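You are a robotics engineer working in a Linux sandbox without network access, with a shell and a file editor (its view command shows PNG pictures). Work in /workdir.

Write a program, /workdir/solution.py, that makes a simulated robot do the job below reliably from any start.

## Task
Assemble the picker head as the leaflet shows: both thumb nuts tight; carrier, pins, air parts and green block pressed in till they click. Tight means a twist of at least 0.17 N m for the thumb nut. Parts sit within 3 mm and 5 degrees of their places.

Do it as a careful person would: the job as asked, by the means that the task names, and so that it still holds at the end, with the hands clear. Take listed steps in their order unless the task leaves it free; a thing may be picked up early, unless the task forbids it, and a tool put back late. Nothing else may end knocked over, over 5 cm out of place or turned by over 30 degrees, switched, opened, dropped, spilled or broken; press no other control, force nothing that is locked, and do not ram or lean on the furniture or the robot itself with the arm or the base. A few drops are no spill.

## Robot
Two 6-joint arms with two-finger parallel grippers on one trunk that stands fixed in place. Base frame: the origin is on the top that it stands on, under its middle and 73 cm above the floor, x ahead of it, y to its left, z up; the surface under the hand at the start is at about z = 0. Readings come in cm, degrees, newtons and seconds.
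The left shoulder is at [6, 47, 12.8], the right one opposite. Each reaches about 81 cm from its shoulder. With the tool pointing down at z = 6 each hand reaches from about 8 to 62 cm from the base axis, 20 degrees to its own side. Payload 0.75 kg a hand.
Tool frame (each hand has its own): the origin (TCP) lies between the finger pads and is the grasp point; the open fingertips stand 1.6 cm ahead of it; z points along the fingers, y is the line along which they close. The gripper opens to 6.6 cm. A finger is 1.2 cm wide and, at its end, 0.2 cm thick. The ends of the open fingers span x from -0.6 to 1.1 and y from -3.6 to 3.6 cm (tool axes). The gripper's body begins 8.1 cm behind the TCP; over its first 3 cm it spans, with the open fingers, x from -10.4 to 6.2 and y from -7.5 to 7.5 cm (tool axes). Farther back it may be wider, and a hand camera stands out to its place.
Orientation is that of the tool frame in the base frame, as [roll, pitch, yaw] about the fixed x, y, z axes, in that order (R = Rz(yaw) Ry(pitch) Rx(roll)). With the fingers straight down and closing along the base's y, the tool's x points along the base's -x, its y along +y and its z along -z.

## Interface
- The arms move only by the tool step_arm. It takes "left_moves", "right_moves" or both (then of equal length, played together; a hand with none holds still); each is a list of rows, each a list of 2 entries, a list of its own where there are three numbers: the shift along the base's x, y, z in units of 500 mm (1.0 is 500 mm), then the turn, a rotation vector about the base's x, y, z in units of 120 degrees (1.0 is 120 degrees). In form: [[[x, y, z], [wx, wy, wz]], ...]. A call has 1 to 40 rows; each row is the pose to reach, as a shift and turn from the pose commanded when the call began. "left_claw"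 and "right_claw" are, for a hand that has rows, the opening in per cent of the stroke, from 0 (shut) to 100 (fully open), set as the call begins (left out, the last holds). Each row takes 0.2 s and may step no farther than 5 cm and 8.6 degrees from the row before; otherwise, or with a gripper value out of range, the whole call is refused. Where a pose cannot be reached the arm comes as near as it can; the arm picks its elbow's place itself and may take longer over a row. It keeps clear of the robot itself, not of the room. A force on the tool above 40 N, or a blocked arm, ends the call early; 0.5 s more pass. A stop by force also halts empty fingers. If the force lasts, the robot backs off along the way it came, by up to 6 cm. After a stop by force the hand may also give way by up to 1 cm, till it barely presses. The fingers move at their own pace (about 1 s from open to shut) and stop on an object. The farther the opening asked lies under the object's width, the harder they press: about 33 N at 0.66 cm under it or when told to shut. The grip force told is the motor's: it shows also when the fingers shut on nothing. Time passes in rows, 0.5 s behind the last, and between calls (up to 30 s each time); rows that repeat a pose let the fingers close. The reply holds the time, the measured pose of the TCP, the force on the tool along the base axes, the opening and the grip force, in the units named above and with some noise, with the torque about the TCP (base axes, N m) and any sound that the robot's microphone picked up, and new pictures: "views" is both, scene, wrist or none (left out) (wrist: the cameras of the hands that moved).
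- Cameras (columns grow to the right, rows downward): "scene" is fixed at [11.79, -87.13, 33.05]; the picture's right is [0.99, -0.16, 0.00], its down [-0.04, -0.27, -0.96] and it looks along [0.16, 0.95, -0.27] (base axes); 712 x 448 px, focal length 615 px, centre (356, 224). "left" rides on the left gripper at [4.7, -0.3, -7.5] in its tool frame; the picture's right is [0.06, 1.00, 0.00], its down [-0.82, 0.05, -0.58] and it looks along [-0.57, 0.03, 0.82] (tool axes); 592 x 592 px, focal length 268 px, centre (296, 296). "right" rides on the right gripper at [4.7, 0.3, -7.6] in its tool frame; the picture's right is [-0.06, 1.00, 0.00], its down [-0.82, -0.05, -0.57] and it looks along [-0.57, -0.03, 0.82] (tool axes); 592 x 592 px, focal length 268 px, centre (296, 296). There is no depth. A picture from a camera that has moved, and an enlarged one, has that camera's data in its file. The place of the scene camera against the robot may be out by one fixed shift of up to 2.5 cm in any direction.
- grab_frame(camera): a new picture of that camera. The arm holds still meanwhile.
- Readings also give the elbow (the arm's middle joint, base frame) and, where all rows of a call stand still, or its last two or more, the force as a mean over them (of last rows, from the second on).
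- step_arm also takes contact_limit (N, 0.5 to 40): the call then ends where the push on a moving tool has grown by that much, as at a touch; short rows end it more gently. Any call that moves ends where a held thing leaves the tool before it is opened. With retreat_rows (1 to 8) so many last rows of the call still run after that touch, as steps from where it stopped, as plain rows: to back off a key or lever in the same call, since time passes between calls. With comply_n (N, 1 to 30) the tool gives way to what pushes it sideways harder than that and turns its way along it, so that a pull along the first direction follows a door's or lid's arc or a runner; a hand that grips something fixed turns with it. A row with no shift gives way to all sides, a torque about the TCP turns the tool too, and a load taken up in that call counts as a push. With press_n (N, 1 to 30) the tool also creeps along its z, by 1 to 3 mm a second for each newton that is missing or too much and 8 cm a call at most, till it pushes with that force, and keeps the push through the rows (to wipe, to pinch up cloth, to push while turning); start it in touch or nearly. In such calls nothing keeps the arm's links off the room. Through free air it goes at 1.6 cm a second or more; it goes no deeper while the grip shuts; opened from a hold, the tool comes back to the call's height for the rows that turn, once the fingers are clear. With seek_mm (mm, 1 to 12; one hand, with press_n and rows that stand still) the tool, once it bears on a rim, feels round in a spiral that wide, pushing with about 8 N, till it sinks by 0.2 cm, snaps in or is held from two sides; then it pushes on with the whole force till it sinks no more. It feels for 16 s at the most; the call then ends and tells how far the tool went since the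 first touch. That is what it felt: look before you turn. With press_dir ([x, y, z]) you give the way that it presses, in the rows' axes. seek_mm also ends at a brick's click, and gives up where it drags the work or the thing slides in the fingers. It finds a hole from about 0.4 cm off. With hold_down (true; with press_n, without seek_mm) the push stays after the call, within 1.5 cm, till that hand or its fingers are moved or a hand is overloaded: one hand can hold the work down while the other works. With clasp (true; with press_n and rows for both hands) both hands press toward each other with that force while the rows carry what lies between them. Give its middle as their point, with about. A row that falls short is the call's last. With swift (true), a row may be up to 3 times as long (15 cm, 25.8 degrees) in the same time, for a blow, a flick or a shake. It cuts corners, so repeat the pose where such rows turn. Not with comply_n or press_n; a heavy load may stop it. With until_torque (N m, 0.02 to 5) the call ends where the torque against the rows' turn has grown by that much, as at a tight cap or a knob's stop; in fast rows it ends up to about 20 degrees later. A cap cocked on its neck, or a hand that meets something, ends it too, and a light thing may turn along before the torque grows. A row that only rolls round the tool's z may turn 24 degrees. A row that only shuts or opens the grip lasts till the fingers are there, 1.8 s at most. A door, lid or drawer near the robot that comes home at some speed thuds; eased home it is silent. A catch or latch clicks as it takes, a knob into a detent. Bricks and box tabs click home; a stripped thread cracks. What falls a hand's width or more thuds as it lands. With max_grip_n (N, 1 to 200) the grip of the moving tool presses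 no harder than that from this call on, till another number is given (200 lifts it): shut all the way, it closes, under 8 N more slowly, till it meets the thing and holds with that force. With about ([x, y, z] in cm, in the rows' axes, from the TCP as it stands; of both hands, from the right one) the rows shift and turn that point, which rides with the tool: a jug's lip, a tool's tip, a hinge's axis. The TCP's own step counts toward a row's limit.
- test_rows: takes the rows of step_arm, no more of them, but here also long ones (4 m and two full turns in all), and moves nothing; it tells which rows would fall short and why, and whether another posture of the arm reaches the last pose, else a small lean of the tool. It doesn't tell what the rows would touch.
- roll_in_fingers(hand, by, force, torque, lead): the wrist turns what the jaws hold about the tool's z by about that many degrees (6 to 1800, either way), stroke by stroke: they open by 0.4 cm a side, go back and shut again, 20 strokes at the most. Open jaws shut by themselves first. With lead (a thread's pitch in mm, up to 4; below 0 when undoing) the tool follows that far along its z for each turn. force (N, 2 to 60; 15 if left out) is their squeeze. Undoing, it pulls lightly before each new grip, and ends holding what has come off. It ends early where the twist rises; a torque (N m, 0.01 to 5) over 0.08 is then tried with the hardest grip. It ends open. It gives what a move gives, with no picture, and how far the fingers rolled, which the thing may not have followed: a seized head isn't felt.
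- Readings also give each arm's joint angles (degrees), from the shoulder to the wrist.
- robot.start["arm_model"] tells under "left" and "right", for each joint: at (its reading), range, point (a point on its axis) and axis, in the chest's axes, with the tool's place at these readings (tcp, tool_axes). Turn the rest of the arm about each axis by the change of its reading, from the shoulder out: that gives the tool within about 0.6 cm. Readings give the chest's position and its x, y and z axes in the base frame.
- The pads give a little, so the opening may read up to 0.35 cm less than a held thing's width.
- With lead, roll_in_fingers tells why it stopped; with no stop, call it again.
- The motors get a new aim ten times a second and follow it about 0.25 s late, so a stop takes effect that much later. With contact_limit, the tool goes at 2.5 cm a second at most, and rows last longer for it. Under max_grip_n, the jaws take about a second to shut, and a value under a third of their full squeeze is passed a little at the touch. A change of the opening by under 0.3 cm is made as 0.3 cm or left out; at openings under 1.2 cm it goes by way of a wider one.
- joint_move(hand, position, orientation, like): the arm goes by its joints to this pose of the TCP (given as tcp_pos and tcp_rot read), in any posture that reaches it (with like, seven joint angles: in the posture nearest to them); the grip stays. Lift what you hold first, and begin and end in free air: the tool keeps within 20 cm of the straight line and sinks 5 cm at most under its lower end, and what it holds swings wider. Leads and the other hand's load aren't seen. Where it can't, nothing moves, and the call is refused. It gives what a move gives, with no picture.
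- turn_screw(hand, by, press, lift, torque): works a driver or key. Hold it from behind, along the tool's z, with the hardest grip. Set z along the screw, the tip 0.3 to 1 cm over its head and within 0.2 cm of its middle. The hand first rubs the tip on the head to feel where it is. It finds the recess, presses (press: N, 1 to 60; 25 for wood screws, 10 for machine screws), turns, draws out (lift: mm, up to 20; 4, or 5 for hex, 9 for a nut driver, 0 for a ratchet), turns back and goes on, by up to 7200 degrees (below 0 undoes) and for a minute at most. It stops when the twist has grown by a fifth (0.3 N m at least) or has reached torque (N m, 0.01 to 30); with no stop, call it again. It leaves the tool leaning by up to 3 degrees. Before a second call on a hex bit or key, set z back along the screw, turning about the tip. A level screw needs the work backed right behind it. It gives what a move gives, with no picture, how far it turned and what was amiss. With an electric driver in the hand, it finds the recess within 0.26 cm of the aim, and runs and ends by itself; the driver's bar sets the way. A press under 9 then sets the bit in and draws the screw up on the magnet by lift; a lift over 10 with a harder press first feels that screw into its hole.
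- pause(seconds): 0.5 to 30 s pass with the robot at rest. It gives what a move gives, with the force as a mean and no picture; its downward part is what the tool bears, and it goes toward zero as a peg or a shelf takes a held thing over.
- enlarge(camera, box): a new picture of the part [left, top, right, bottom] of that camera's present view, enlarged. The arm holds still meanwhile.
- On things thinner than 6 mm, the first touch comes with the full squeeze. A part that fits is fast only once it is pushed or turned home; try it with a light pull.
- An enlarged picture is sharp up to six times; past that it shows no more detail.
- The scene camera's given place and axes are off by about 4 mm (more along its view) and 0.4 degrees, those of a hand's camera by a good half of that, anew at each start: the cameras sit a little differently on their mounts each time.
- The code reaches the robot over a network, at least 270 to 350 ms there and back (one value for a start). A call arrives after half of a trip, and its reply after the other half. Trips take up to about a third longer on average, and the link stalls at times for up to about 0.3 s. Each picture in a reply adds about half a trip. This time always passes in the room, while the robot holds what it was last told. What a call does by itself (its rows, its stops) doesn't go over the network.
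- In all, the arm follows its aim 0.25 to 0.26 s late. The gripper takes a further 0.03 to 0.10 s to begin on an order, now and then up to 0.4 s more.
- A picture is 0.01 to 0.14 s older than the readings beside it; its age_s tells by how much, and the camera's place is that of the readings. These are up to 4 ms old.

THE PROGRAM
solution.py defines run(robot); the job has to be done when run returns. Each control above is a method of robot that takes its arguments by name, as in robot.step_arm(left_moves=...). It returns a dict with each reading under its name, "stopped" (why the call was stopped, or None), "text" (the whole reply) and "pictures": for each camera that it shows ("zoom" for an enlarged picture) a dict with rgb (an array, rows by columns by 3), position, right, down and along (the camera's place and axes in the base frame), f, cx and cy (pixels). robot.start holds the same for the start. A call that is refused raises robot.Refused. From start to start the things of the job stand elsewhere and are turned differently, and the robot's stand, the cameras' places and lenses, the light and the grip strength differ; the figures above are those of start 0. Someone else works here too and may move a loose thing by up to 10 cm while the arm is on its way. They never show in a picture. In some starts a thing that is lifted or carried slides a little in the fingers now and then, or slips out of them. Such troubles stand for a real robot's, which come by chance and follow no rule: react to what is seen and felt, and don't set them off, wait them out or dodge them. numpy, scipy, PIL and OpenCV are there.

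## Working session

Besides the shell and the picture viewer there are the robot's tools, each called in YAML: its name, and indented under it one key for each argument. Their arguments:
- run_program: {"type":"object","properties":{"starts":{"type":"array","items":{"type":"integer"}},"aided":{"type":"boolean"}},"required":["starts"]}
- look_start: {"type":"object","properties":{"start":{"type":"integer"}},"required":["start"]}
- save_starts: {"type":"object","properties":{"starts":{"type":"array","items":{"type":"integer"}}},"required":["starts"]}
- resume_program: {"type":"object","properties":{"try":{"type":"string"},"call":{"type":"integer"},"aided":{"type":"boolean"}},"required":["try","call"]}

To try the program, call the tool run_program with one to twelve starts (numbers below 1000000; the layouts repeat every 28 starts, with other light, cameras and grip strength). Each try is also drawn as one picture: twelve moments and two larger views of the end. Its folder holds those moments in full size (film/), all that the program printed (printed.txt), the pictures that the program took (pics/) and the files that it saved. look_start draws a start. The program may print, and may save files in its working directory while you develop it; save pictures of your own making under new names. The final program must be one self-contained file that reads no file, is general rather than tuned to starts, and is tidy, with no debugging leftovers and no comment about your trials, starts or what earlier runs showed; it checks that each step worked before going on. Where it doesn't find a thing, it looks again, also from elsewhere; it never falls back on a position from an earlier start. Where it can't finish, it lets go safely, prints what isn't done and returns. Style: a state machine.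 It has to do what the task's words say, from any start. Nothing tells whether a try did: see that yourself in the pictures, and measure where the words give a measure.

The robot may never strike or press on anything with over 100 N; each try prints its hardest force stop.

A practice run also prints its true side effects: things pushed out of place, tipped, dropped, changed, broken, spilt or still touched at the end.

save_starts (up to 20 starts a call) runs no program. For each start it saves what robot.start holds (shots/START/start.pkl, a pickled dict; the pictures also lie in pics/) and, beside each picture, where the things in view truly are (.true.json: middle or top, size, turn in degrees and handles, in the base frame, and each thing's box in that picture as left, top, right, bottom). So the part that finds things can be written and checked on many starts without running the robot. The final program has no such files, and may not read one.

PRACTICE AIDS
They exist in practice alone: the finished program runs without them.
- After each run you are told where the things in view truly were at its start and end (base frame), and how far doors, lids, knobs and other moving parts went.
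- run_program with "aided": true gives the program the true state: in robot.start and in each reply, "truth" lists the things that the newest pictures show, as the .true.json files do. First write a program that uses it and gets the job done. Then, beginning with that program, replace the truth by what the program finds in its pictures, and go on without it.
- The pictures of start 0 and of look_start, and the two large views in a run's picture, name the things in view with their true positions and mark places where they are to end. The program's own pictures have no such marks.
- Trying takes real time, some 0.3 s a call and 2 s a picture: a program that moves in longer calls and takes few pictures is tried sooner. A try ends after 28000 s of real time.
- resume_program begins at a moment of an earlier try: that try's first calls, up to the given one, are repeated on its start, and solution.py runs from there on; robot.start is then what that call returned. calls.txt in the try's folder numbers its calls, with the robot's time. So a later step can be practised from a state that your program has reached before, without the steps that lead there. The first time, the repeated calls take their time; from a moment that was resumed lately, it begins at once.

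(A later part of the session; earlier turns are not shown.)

View /tmp/slips.png

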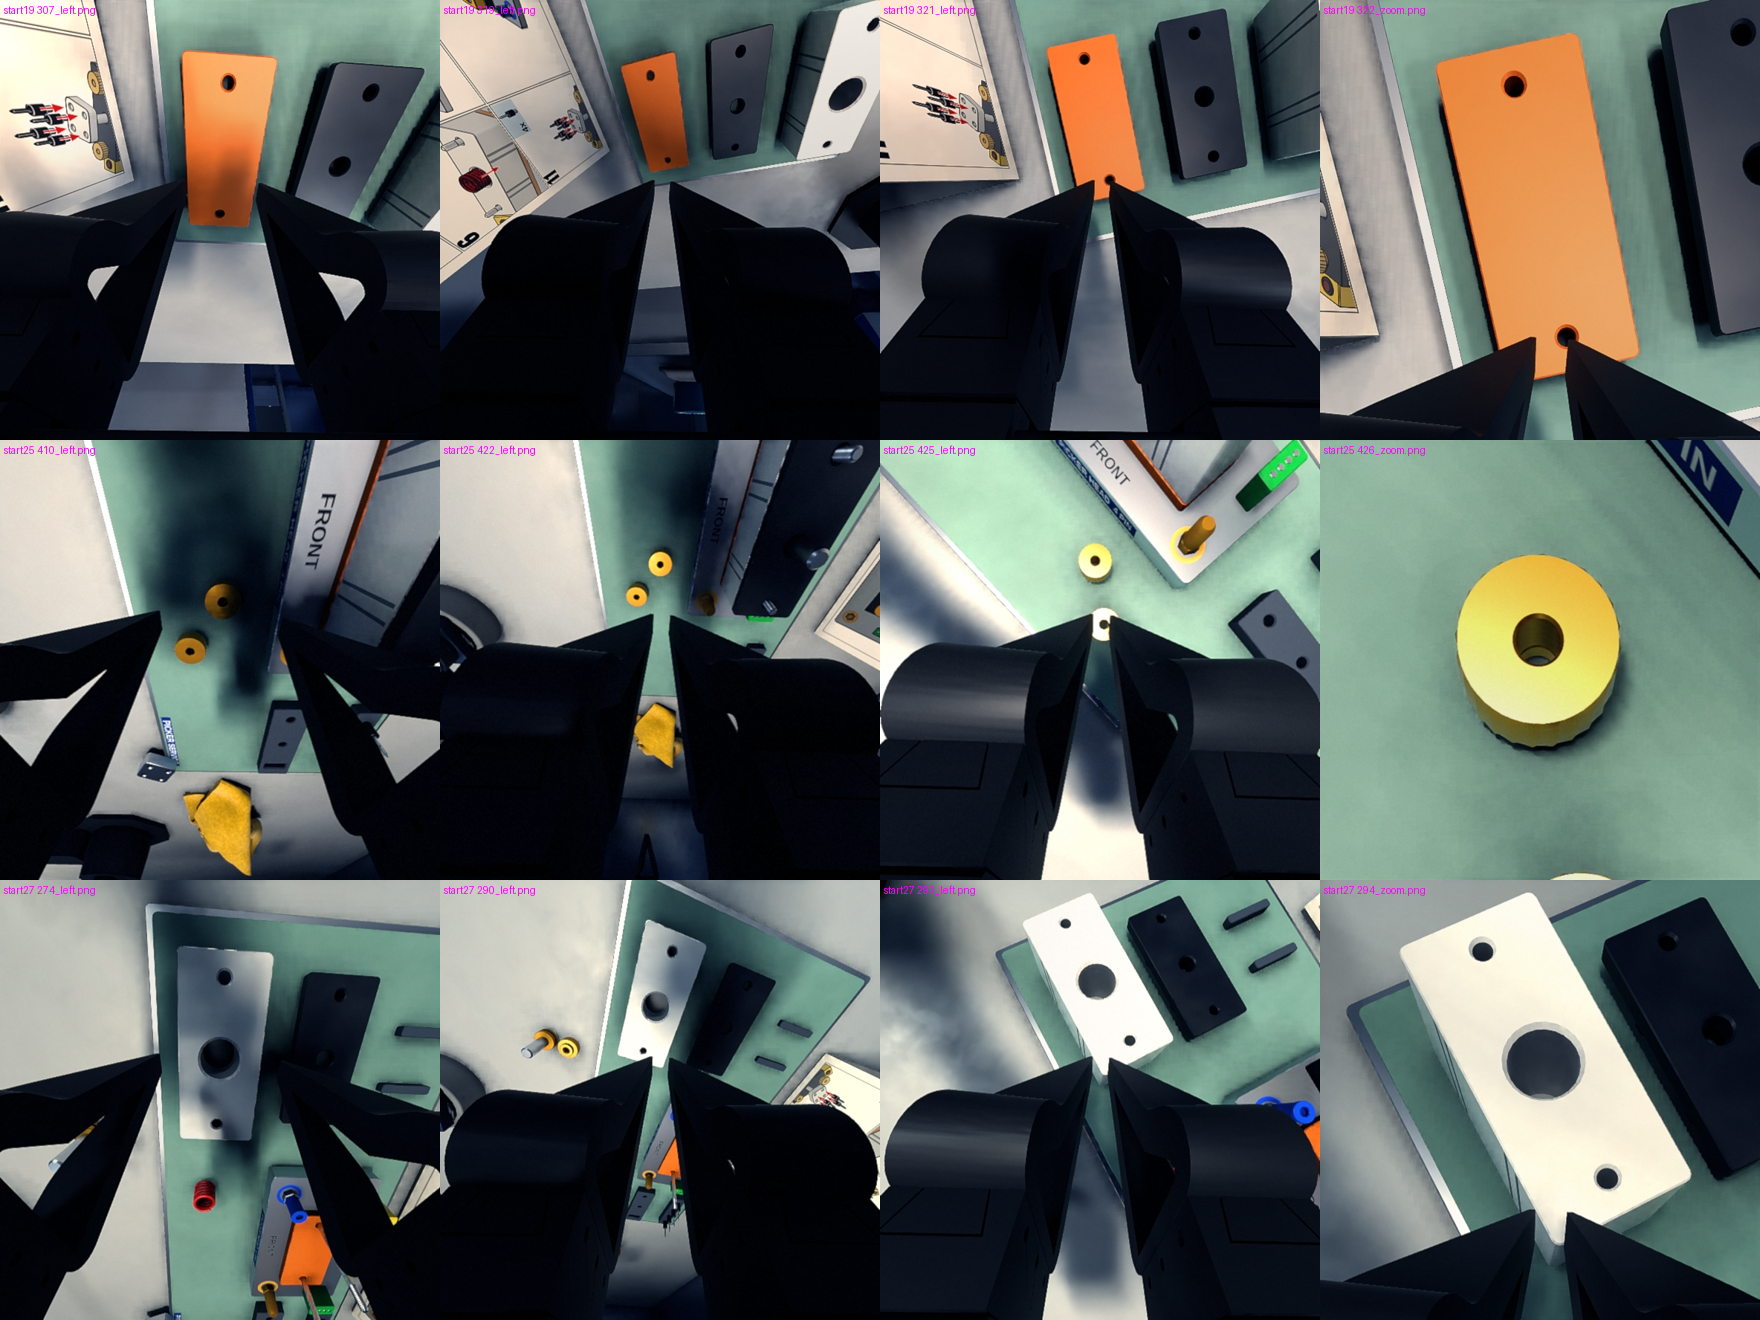

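run_program:
  starts: [142,143,144,150,152,155]

```text
start 142: the program ran to its end; ended at 1896 s after 809 calls; force stops 0; side effects: none; picture: runs/055_start142/film.png
truly, at the start (base frame, cm): insulating plate middle [42.8, 20.5, 2.0], turned -90.0 degrees; cylinder block middle [11.3, 8.9, 2.3], turned -65.0 degrees; return spring middle [12.8, -4.2, 1.1], turned 127.0 degrees; brass piston middle [28.9, 15.3, 3.5], turned -16.0 degrees; end plate middle [34.4, 20.5, 2.0], turned -90.0 degrees; code reader middle [41.8, -31.4, 3.4], turned 83.0 degrees; thumb nut middle [28.5, 8.2, 1.6], turned 60.0 degrees; thumb nut middle [29.7, -14.0, 1.6], turned 159.0 degrees; pin carrier middle [21.2, -14.6, 2.0], turned 16.0 degrees; gripper pin middle [43.5, -18.0, 3.6], turned -90.0 degrees; gripper pin middle [43.5, -21.0, 3.6], turned -90.0 degrees; gripper pin middle [43.5, -24.0, 3.6], turned -90.0 degrees; gripper pin middle [43.5, -27.0, 3.6], turned -90.0 degrees; air fitting middle [46.5, -27.8, 1.5], turned -176.0 degrees; air silencer middle [26.0, -25.5, 1.5], turned 88.0 degrees; terminal block middle [47.3, -15.0, 1.5], turned 0.0 degrees
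truly, at the end (base frame, cm): insulating plate middle [37.5, -1.0, 3.0], turned 90.0 degrees; cylinder block middle [37.5, -1.0, 5.7], turned -90.0 degrees; brass piston middle [37.5, -1.0, 9.1], turned 15.0 degrees; end plate middle [37.5, -1.0, 8.4], turned 90.0 degrees; code reader middle [40.1, 7.2, 4.0], turned 90.0 degrees; thumb nut middle [37.5, 3.5, 9.6], turned 43.0 degrees; thumb nut middle [37.5, -5.5, 9.6], turned -102.0 degrees; pin carrier middle [37.5, -1.0, 12.0], turned 0.0 degrees; gripper pin middle [36.2, 0.2, 14.6], turned -137.0 degrees; gripper pin middle [38.7, -2.3, 14.6], turned -13.0 degrees; gripper pin middle [36.2, -2.3, 14.5], turned -46.0 degrees; gripper pin middle [38.7, 0.2, 14.6], turned -75.0 degrees; air fitting middle [33.9, 6.8, 3.5], turned 91.0 degrees; air silencer middle [33.9, -8.8, 3.5], turned 45.0 degrees; terminal block middle [40.1, -9.2, 3.3], turned -90.0 degrees; yellow towel middle [29.5, -47.6, 2.7], its own corners [[21.9, -40.6, 0.7], [30.3, -49.8, 0.3], [35.8, -59.4, 0.3], [24.0, -43.6, 2.7]], 21% lying open
pin carrier: it does not click
The picker head is assembled.

start 143: the program ran to its end; ended at 1862 s after 779 calls; force stops 0; side effects: none; picture: runs/055_start143/film.png
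truly, at the start (base frame, cm): insulating plate middle [37.8, 30.5, 2.0], turned -90.0 degrees; cylinder block middle [12.8, 28.7, 2.8], turned -7.0 degrees; return spring middle [17.5, 21.6, 1.9], turned 89.0 degrees; brass piston middle [9.0, 16.6, 1.0], turned 94.0 degrees; end plate middle [29.4, 30.5, 2.0], turned -90.0 degrees; code reader middle [26.0, -7.6, 3.4], turned 62.0 degrees; thumb nut middle [23.3, 22.0, 1.6], turned -34.0 degrees; thumb nut middle [21.1, -11.8, 1.6], turned 149.0 degrees; pin carrier middle [43.6, -2.1, 1.5], turned -76.0 degrees; gripper pin middle [38.5, -8.0, 3.6], turned -90.0 degrees; gripper pin middle [38.5, -11.0, 3.6], turned -90.0 degrees; gripper pin middle [38.5, -14.0, 3.6], turned -90.0 degrees; gripper pin middle [38.5, -17.0, 3.6], turned -90.0 degrees; air fitting middle [33.2, -22.9, 1.0], turned -140.0 degrees; air silencer middle [22.2, -23.0, 0.9], turned 1.0 degrees; terminal block middle [19.0, -17.4, 1.6], turned -163.0 degrees
truly, at the end (base frame, cm): insulating plate middle [32.4, 9.1, 3.0], turned 90.0 degrees; cylinder block middle [32.5, 9.0, 5.7], turned 90.0 degrees; brass piston middle [32.5, 9.1, 9.1], turned 86.0 degrees; end plate middle [32.4, 9.1, 8.4], turned -90.0 degrees; code reader middle [35.1, 17.3, 4.0], turned -90.0 degrees; thumb nut middle [32.5, 4.5, 9.6], turned 90.0 degrees; thumb nut middle [32.5, 13.5, 9.6], turned -57.0 degrees; pin carrier middle [32.5, 9.1, 12.0], turned 0.0 degrees; gripper pin middle [33.7, 10.3, 14.5], turned -105.0 degrees; gripper pin middle [31.2, 10.3, 14.5], turned -105.0 degrees; gripper pin middle [33.7, 7.8, 14.6], turned -105.0 degrees; gripper pin middle [31.2, 7.8, 14.6], turned -120.0 degrees; air fitting middle [28.9, 16.8, 3.5], turned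 149.0 degrees; air silencer middle [28.9, 1.2, 3.5], turned 90.0 degrees; terminal block middle [35.0, 0.8, 3.3], turned -89.0 degrees; yellow towel middle [24.5, -37.6, 2.7], its own corners [[16.9, -30.5, 0.7], [25.3, -39.8, 0.3], [30.8, -49.4, 0.3], [19.0, -33.6, 2.7]], 21% lying open
air silencer: it had to be laid aside
green block: it is not where it was
The picker head is assembled.

start 144: the program ran to its end; ended at 1966 s after 821 calls; force stops 0; side effects: none; picture: runs/055_start144/film.png
truly, at the start (base frame, cm): insulating plate middle [42.8, 25.5, 2.0], turned -90.0 degrees; cylinder block middle [18.8, 26.1, 2.9], turned 29.0 degrees; return spring middle [26.9, 17.9, 1.9], turned 39.0 degrees; brass piston middle [22.1, 0.1, 3.5], turned 32.0 degrees; end plate middle [34.4, 25.5, 2.0], turned -90.0 degrees; code reader middle [50.8, -23.1, 1.5], turned -106.0 degrees; thumb nut middle [15.1, 1.7, 0.8], turned -169.0 degrees; thumb nut middle [40.0, -17.2, 1.6], turned -120.0 degrees; pin carrier middle [19.6, -19.1, 1.5], turned 86.0 degrees; gripper pin middle [43.5, -13.0, 3.6], turned -90.0 degrees; gripper pin middle [43.5, -16.0, 3.6], turned -90.0 degrees; gripper pin middle [43.5, -19.0, 3.6], turned -90.0 degrees; gripper pin middle [43.5, -22.0, 3.6], turned -90.0 degrees; air fitting middle [47.4, -27.9, 0.7], turned 113.0 degrees; air silencer middle [18.0, -13.3, 0.7], turned 6.0 degrees; terminal block middle [28.3, -12.0, 1.6], turned -165.0 degrees
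truly, at the end (base frame, cm): insulating plate middle [37.5, 4.0, 3.0], turned 90.0 degrees; cylinder block middle [37.5, 4.0, 5.7], turned 90.0 degrees; brass piston middle [37.4, 4.0, 9.1], turned -5.0 degrees; end plate middle [37.5, 4.0, 8.4], turned 90.0 degrees; code reader middle [40.1, 12.2, 4.0], turned -90.0 degrees; thumb nut middle [37.5, 8.5, 9.6], turned 95.0 degrees; thumb nut middle [37.5, -0.5, 9.6], turned 24.0 degrees; pin carrier middle [37.4, 4.0, 12.0], turned 0.0 degrees; gripper pin middle [36.2, 5.2, 14.6], turned -120.0 degrees; gripper pin middle [38.7, 2.7, 14.5], turned -121.0 degrees; gripper pin middle [36.3, 2.8, 14.6], turned -134.0 degrees; gripper pin middle [38.7, 5.2, 14.6], turned -90.0 degrees; air fitting middle [33.9, 11.8, 3.5], turned 123.0 degrees; air silencer middle [33.9, -3.8, 3.5], turned 59.0 degrees; terminal block middle [40.1, -4.2, 3.3], turned -90.0 degrees; yellow towel middle [29.5, -42.5, 2.7], its own corners [[21.9, -35.5, 0.7], [30.3, -44.8, 0.3], [35.8, -54.4, 0.3], [24.0, -38.6, 2.7]], 21% lying open
end plate: it sits badly
The picker head is assembled.

start 150: the program ran to its end; ended at 1958 s after 802 calls; force stops 0; side effects: none; picture: runs/055_start150/film.png
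truly, at the start (base frame, cm): insulating plate middle [47.8, 30.5, 2.0], turned -90.0 degrees; cylinder block middle [32.8, 23.4, 3.1], turned 90.0 degrees; return spring middle [17.7, 22.1, 1.1], turned -88.0 degrees; brass piston middle [33.3, 14.7, 3.5], turned -70.0 degrees; end plate middle [39.4, 30.5, 2.0], turned -90.0 degrees; code reader middle [44.8, -26.4, 1.5], turned 169.0 degrees; thumb nut middle [17.8, 7.4, 0.8], turned -52.0 degrees; thumb nut middle [36.7, -9.2, 1.6], turned 105.0 degrees; pin carrier middle [29.4, -4.0, 2.0], turned 31.0 degrees; gripper pin middle [48.5, -8.0, 3.6], turned -90.0 degrees; gripper pin middle [48.5, -11.0, 3.6], turned -90.0 degrees; gripper pin middle [48.5, -14.0, 3.6], turned -90.0 degrees; gripper pin middle [48.5, -17.0, 3.6], turned -90.0 degrees; air fitting middle [42.7, -23.0, 0.7], turned -98.0 degrees; air silencer middle [51.4, -21.3, 1.5], turned 91.0 degrees; terminal block middle [35.9, -14.8, 1.6], turned 60.0 degrees
truly, at the end (base frame, cm): insulating plate middle [42.5, 9.1, 3.0], turned 90.0 degrees; cylinder block middle [42.5, 9.0, 5.7], turned 90.0 degrees; brass piston middle [42.5, 9.0, 9.1], turned -109.0 degrees; end plate middle [42.5, 9.1, 8.4], turned -90.0 degrees; code reader middle [45.0, 17.3, 4.0], turned -90.0 degrees; thumb nut middle [42.5, 4.6, 9.6], turned -163.0 degrees; thumb nut middle [42.5, 13.6, 9.6], turned -83.0 degrees; pin carrier middle [42.5, 9.0, 12.0], turned 0.0 degrees; gripper pin middle [43.7, 10.3, 14.6], turned -15.0 degrees; gripper pin middle [41.2, 10.3, 14.6], turned -120.0 degrees; gripper pin middle [43.7, 7.8, 14.6], turned -121.0 degrees; gripper pin middle [41.2, 7.8, 14.5], turned -121.0 degrees; air fitting middle [38.9, 16.9, 3.5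], turned -48.0 degrees; air silencer middle [38.9, 1.3, 3.5], turned 178.0 degrees; terminal block middle [45.0, 0.8, 3.3], turned -90.0 degrees; yellow towel middle [34.5, -37.6, 2.7], its own corners [[26.9, -30.6, 0.7], [35.3, -39.8, 0.3], [40.8, -49.4, 0.3], [29.0, -33.6, 2.7]], 21% lying open
The picker head is assembled.

start 152: the program ran to its end; ended at 2115 s after 916 calls; force stops 0; side effects: none; picture: runs/055_start152/film.png
truly, at the start (base frame, cm): insulating plate middle [42.8, 20.5, 2.0], turned -90.0 degrees; cylinder block middle [26.0, 20.5, 3.1], turned -90.0 degrees; return spring middle [18.2, 21.0, 1.1], turned -90.0 degrees; brass piston middle [27.7, 6.4, 3.5], turned -77.0 degrees; end plate middle [34.4, 20.5, 2.0], turned -90.0 degrees; code reader middle [50.1, -10.3, 1.5], turned -87.0 degrees; thumb nut middle [17.2, 11.2, 0.8], turned 174.0 degrees; thumb nut middle [19.5, -15.8, 1.0], turned 165.0 degrees; pin carrier middle [25.3, -20.4, 2.0], turned -112.0 degrees; gripper pin middle [43.5, -18.0, 3.6], turned -90.0 degrees; gripper pin middle [43.5, -21.0, 3.6], turned -90.0 degrees; gripper pin middle [43.5, -24.0, 3.6], turned -90.0 degrees; gripper pin middle [43.5, -27.0, 3.6], turned -90.0 degrees; air fitting middle [35.2, -32.9, 0.7], turned -95.0 degrees; air silencer middle [46.7, -26.8, 1.5], turned -47.0 degrees; terminal block middle [48.0, -18.2, 1.3], turned 0.0 degrees
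truly, at the end (base frame, cm): insulating plate middle [37.5, -1.1, 3.0], turned 90.0 degrees; cylinder block middle [37.5, -1.0, 5.7], turned -90.0 degrees; brass piston middle [37.5, -1.0, 9.1], turned -91.0 degrees; end plate middle [37.5, -1.0, 8.4], turned 90.0 degrees; code reader middle [40.1, 7.1, 4.0], turned -90.0 degrees; thumb nut middle [37.5, 3.4, 9.6], turned -146.0 degrees; thumb nut middle [37.5, -5.6, 9.6], turned 77.0 degrees; pin carrier middle [37.5, -1.0, 12.0], turned -90.0 degrees; gripper pin middle [36.3, 0.2, 14.5], turned -136.0 degrees; gripper pin middle [38.8, -2.3, 14.6], turned -15.0 degrees; gripper pin middle [36.3, -2.3, 14.5], turned -30.0 degrees; gripper pin middle [38.8, 0.2, 14.6], turned -90.0 degrees; air fitting middle [33.9, 6.8, 3.5], turned -44.0 degrees; air silencer middle [33.9, -8.8, 3.5], turned 59.0 degrees; terminal block middle [40.1, -9.3, 3.3], turned -90.0 degrees; yellow towel middle [29.5, -47.6, 2.7], its own corners [[21.9, -40.6, 0.7], [30.3, -49.8, 0.3], [35.8, -59.4, 0.3], [24.0, -43.6, 2.7]], 21% lying open
spring: it is not where it was
pin carrier: it does not click
The picker head is assembled.

start 155: the program ran to its end; ended at 1854 s after 781 calls; force stops 0; side effects: none; picture: runs/055_start155/film.png
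truly, at the start (base frame, cm): insulating plate middle [47.8, 30.5, 2.0], turned -90.0 degrees; cylinder block middle [27.8, 28.5, 3.1], turned 45.0 degrees; return spring middle [28.7, 19.5, 1.9], turned 33.0 degrees; brass piston middle [27.6, 13.2, 3.5], turned -55.0 degrees; end plate middle [39.4, 30.5, 2.0], turned -90.0 degrees; code reader middle [29.4, -11.7, 3.4], turned 14.0 degrees; thumb nut middle [21.8, 10.9, 0.8], turned 11.0 degrees; thumb nut middle [24.6, -3.5, 0.9], turned -81.0 degrees; pin carrier middle [31.4, -1.9, 2.0], turned -51.0 degrees; gripper pin middle [48.5, -8.0, 3.6], turned -90.0 degrees; gripper pin middle [48.5, -11.0, 3.6], turned -90.0 degrees; gripper pin middle [48.5, -14.0, 3.6], turned -90.0 degrees; gripper pin middle [48.5, -17.0, 3.6], turned -90.0 degrees; air fitting middle [27.5, -23.1, 1.0], turned 167.0 degrees; air silencer middle [38.1, -20.6, 1.5], turned 25.0 degrees; terminal block middle [30.1, -17.4, 1.6], turned 17.0 degrees
truly, at the end (base frame, cm): insulating plate middle [42.5, 9.0, 3.0], turned -90.0 degrees; cylinder block middle [42.5, 9.0, 5.7], turned 90.0 degrees; brass piston middle [42.5, 9.0, 9.1], turned 151.0 degrees; end plate middle [42.5, 9.0, 8.4], turned 90.0 degrees; code reader middle [45.2, 17.1, 4.0], turned -90.0 degrees; thumb nut middle [42.5, 4.5, 9.6], turned -118.0 degrees; thumb nut middle [42.5, 13.5, 9.6], turned 120.0 degrees; pin carrier middle [42.5, 9.0, 12.0], turned -90.0 degrees; gripper pin middle [43.7, 10.3, 14.6], turned 0.0 degrees; gripper pin middle [41.2, 10.3, 14.5], turned -135.0 degrees; gripper pin middle [43.7, 7.8, 14.6], turned 12.0 degrees; gripper pin middle [41.2, 7.7, 14.6], turned -90.0 degrees; air fitting middle [38.9, 16.8, 3.5], turned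 131.0 degrees; air silencer middle [38.9, 1.2, 3.5], turned 179.0 degrees; terminal block middle [45.1, 0.8, 3.3], turned -90.0 degrees; yellow towel middle [34.5, -37.6, 2.7], its own corners [[26.9, -30.6, 0.7], [35.3, -39.8, 0.3], [40.8, -49.4, 0.3], [29.0, -33.6, 2.7]], 21% lying open
pin: the fingers missed it
The picker head is assembled.
```

```bash
cd /workdir; md5sum solution.py runs/055_start142/solution.py runs/053_start18/solution.py; grep -n -i -E "open\(|pickle|truth|aided|np\.load|imread|trial|earlier run|start [0-9]|debug|TODO" solution.py; grep -n "^import\|^from" solution.py; grep -c "print(" solution.py; python - <<'E'
import glob,os
from PIL import Image, ImageDraw
ds=sorted(glob.glob('runs/055_start*'))
W=Image.new('RGB',(3*620,2*620))
for i,d in enumerate(ds):
    ps=sorted(glob.glob(d+'/film/*.png'))
    im=Image.open(ps[-1]).convert('RGB')
    w,h=im.size
    im=im.crop((int(w*0.28),int(h*0.02),int(w*0.80),int(h*0.02+w*0.52))).resize((620,620),Image.LANCZOS)
    ImageDraw.Draw(im).text((4,4),d[-8:],fill=(255,0,255))
    W.paste(im,((i%3)*620,(i//3)*620))
W.save('/tmp/ends2.png')
E
```

```text
b425461eb586f5b2ea6197bbda21a463  solution.py
b425461eb586f5b2ea6197bbda21a463  runs/055_start142/solution.py
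b425461eb586f5b2ea6197bbda21a463  runs/053_start18/solution.py
1241:            trials = [self.lowered(kind, pose(t[:3, 3], turn(axis, degrees) @ t[:3, :3])) for axis in axes]
1242:            t = min([t] + trials, key=lambda u: u[2, 3] + 0.004 * (u is not t))
1380:            trials = [world.lowered(kind, twisted(t, np.r_[0, 0, 0, sign * size * axis], t[:3, 3]))
1382:            best = max((match_on_level(kind.shape, u, views, 0.5, 0.25, blockers, grain) for u in trials),
1638:    trials = []
1643:            trials.append((score - 0.0005 * abs(degrees) - 0.03 * abs(depth),
1646:    moved = max((fitted(t, 0.3) for _, t in sorted(trials, key=lambda m: -m[0])[:2]), key=lambda f: f[0])
8:import copy
9:import functools
10:import itertools
11:import math
12:import re
13:import time
14:from collections import Counter
16:import cv2
17:import numpy as np
18:from scipy.linalg import block_diag
19:from scipy.sparse.csgraph import dijkstra
20:from scipy.spatial import ConvexHull
21:from scipy.spatial.transform import Rotation
2
```

View /tmp/ends2.png

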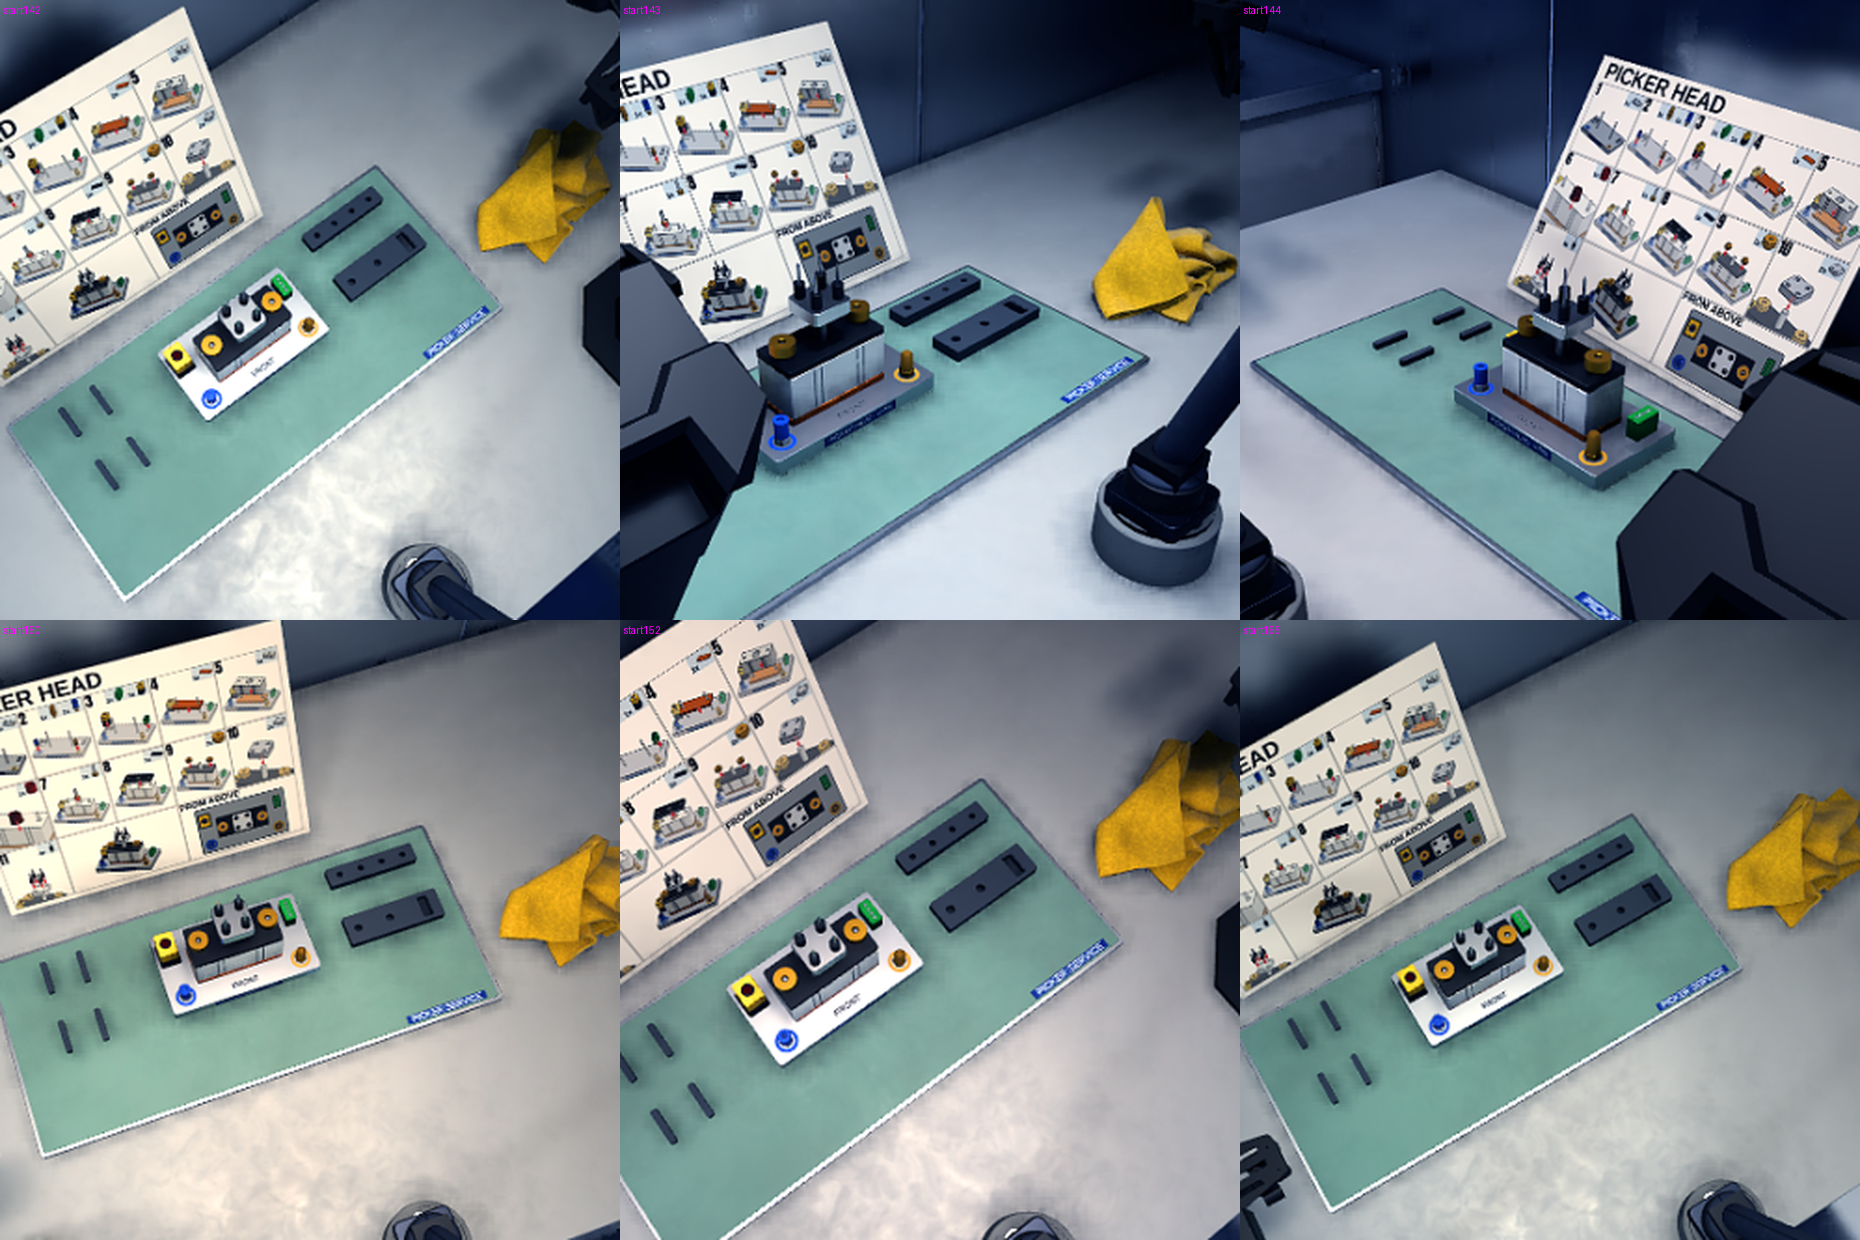

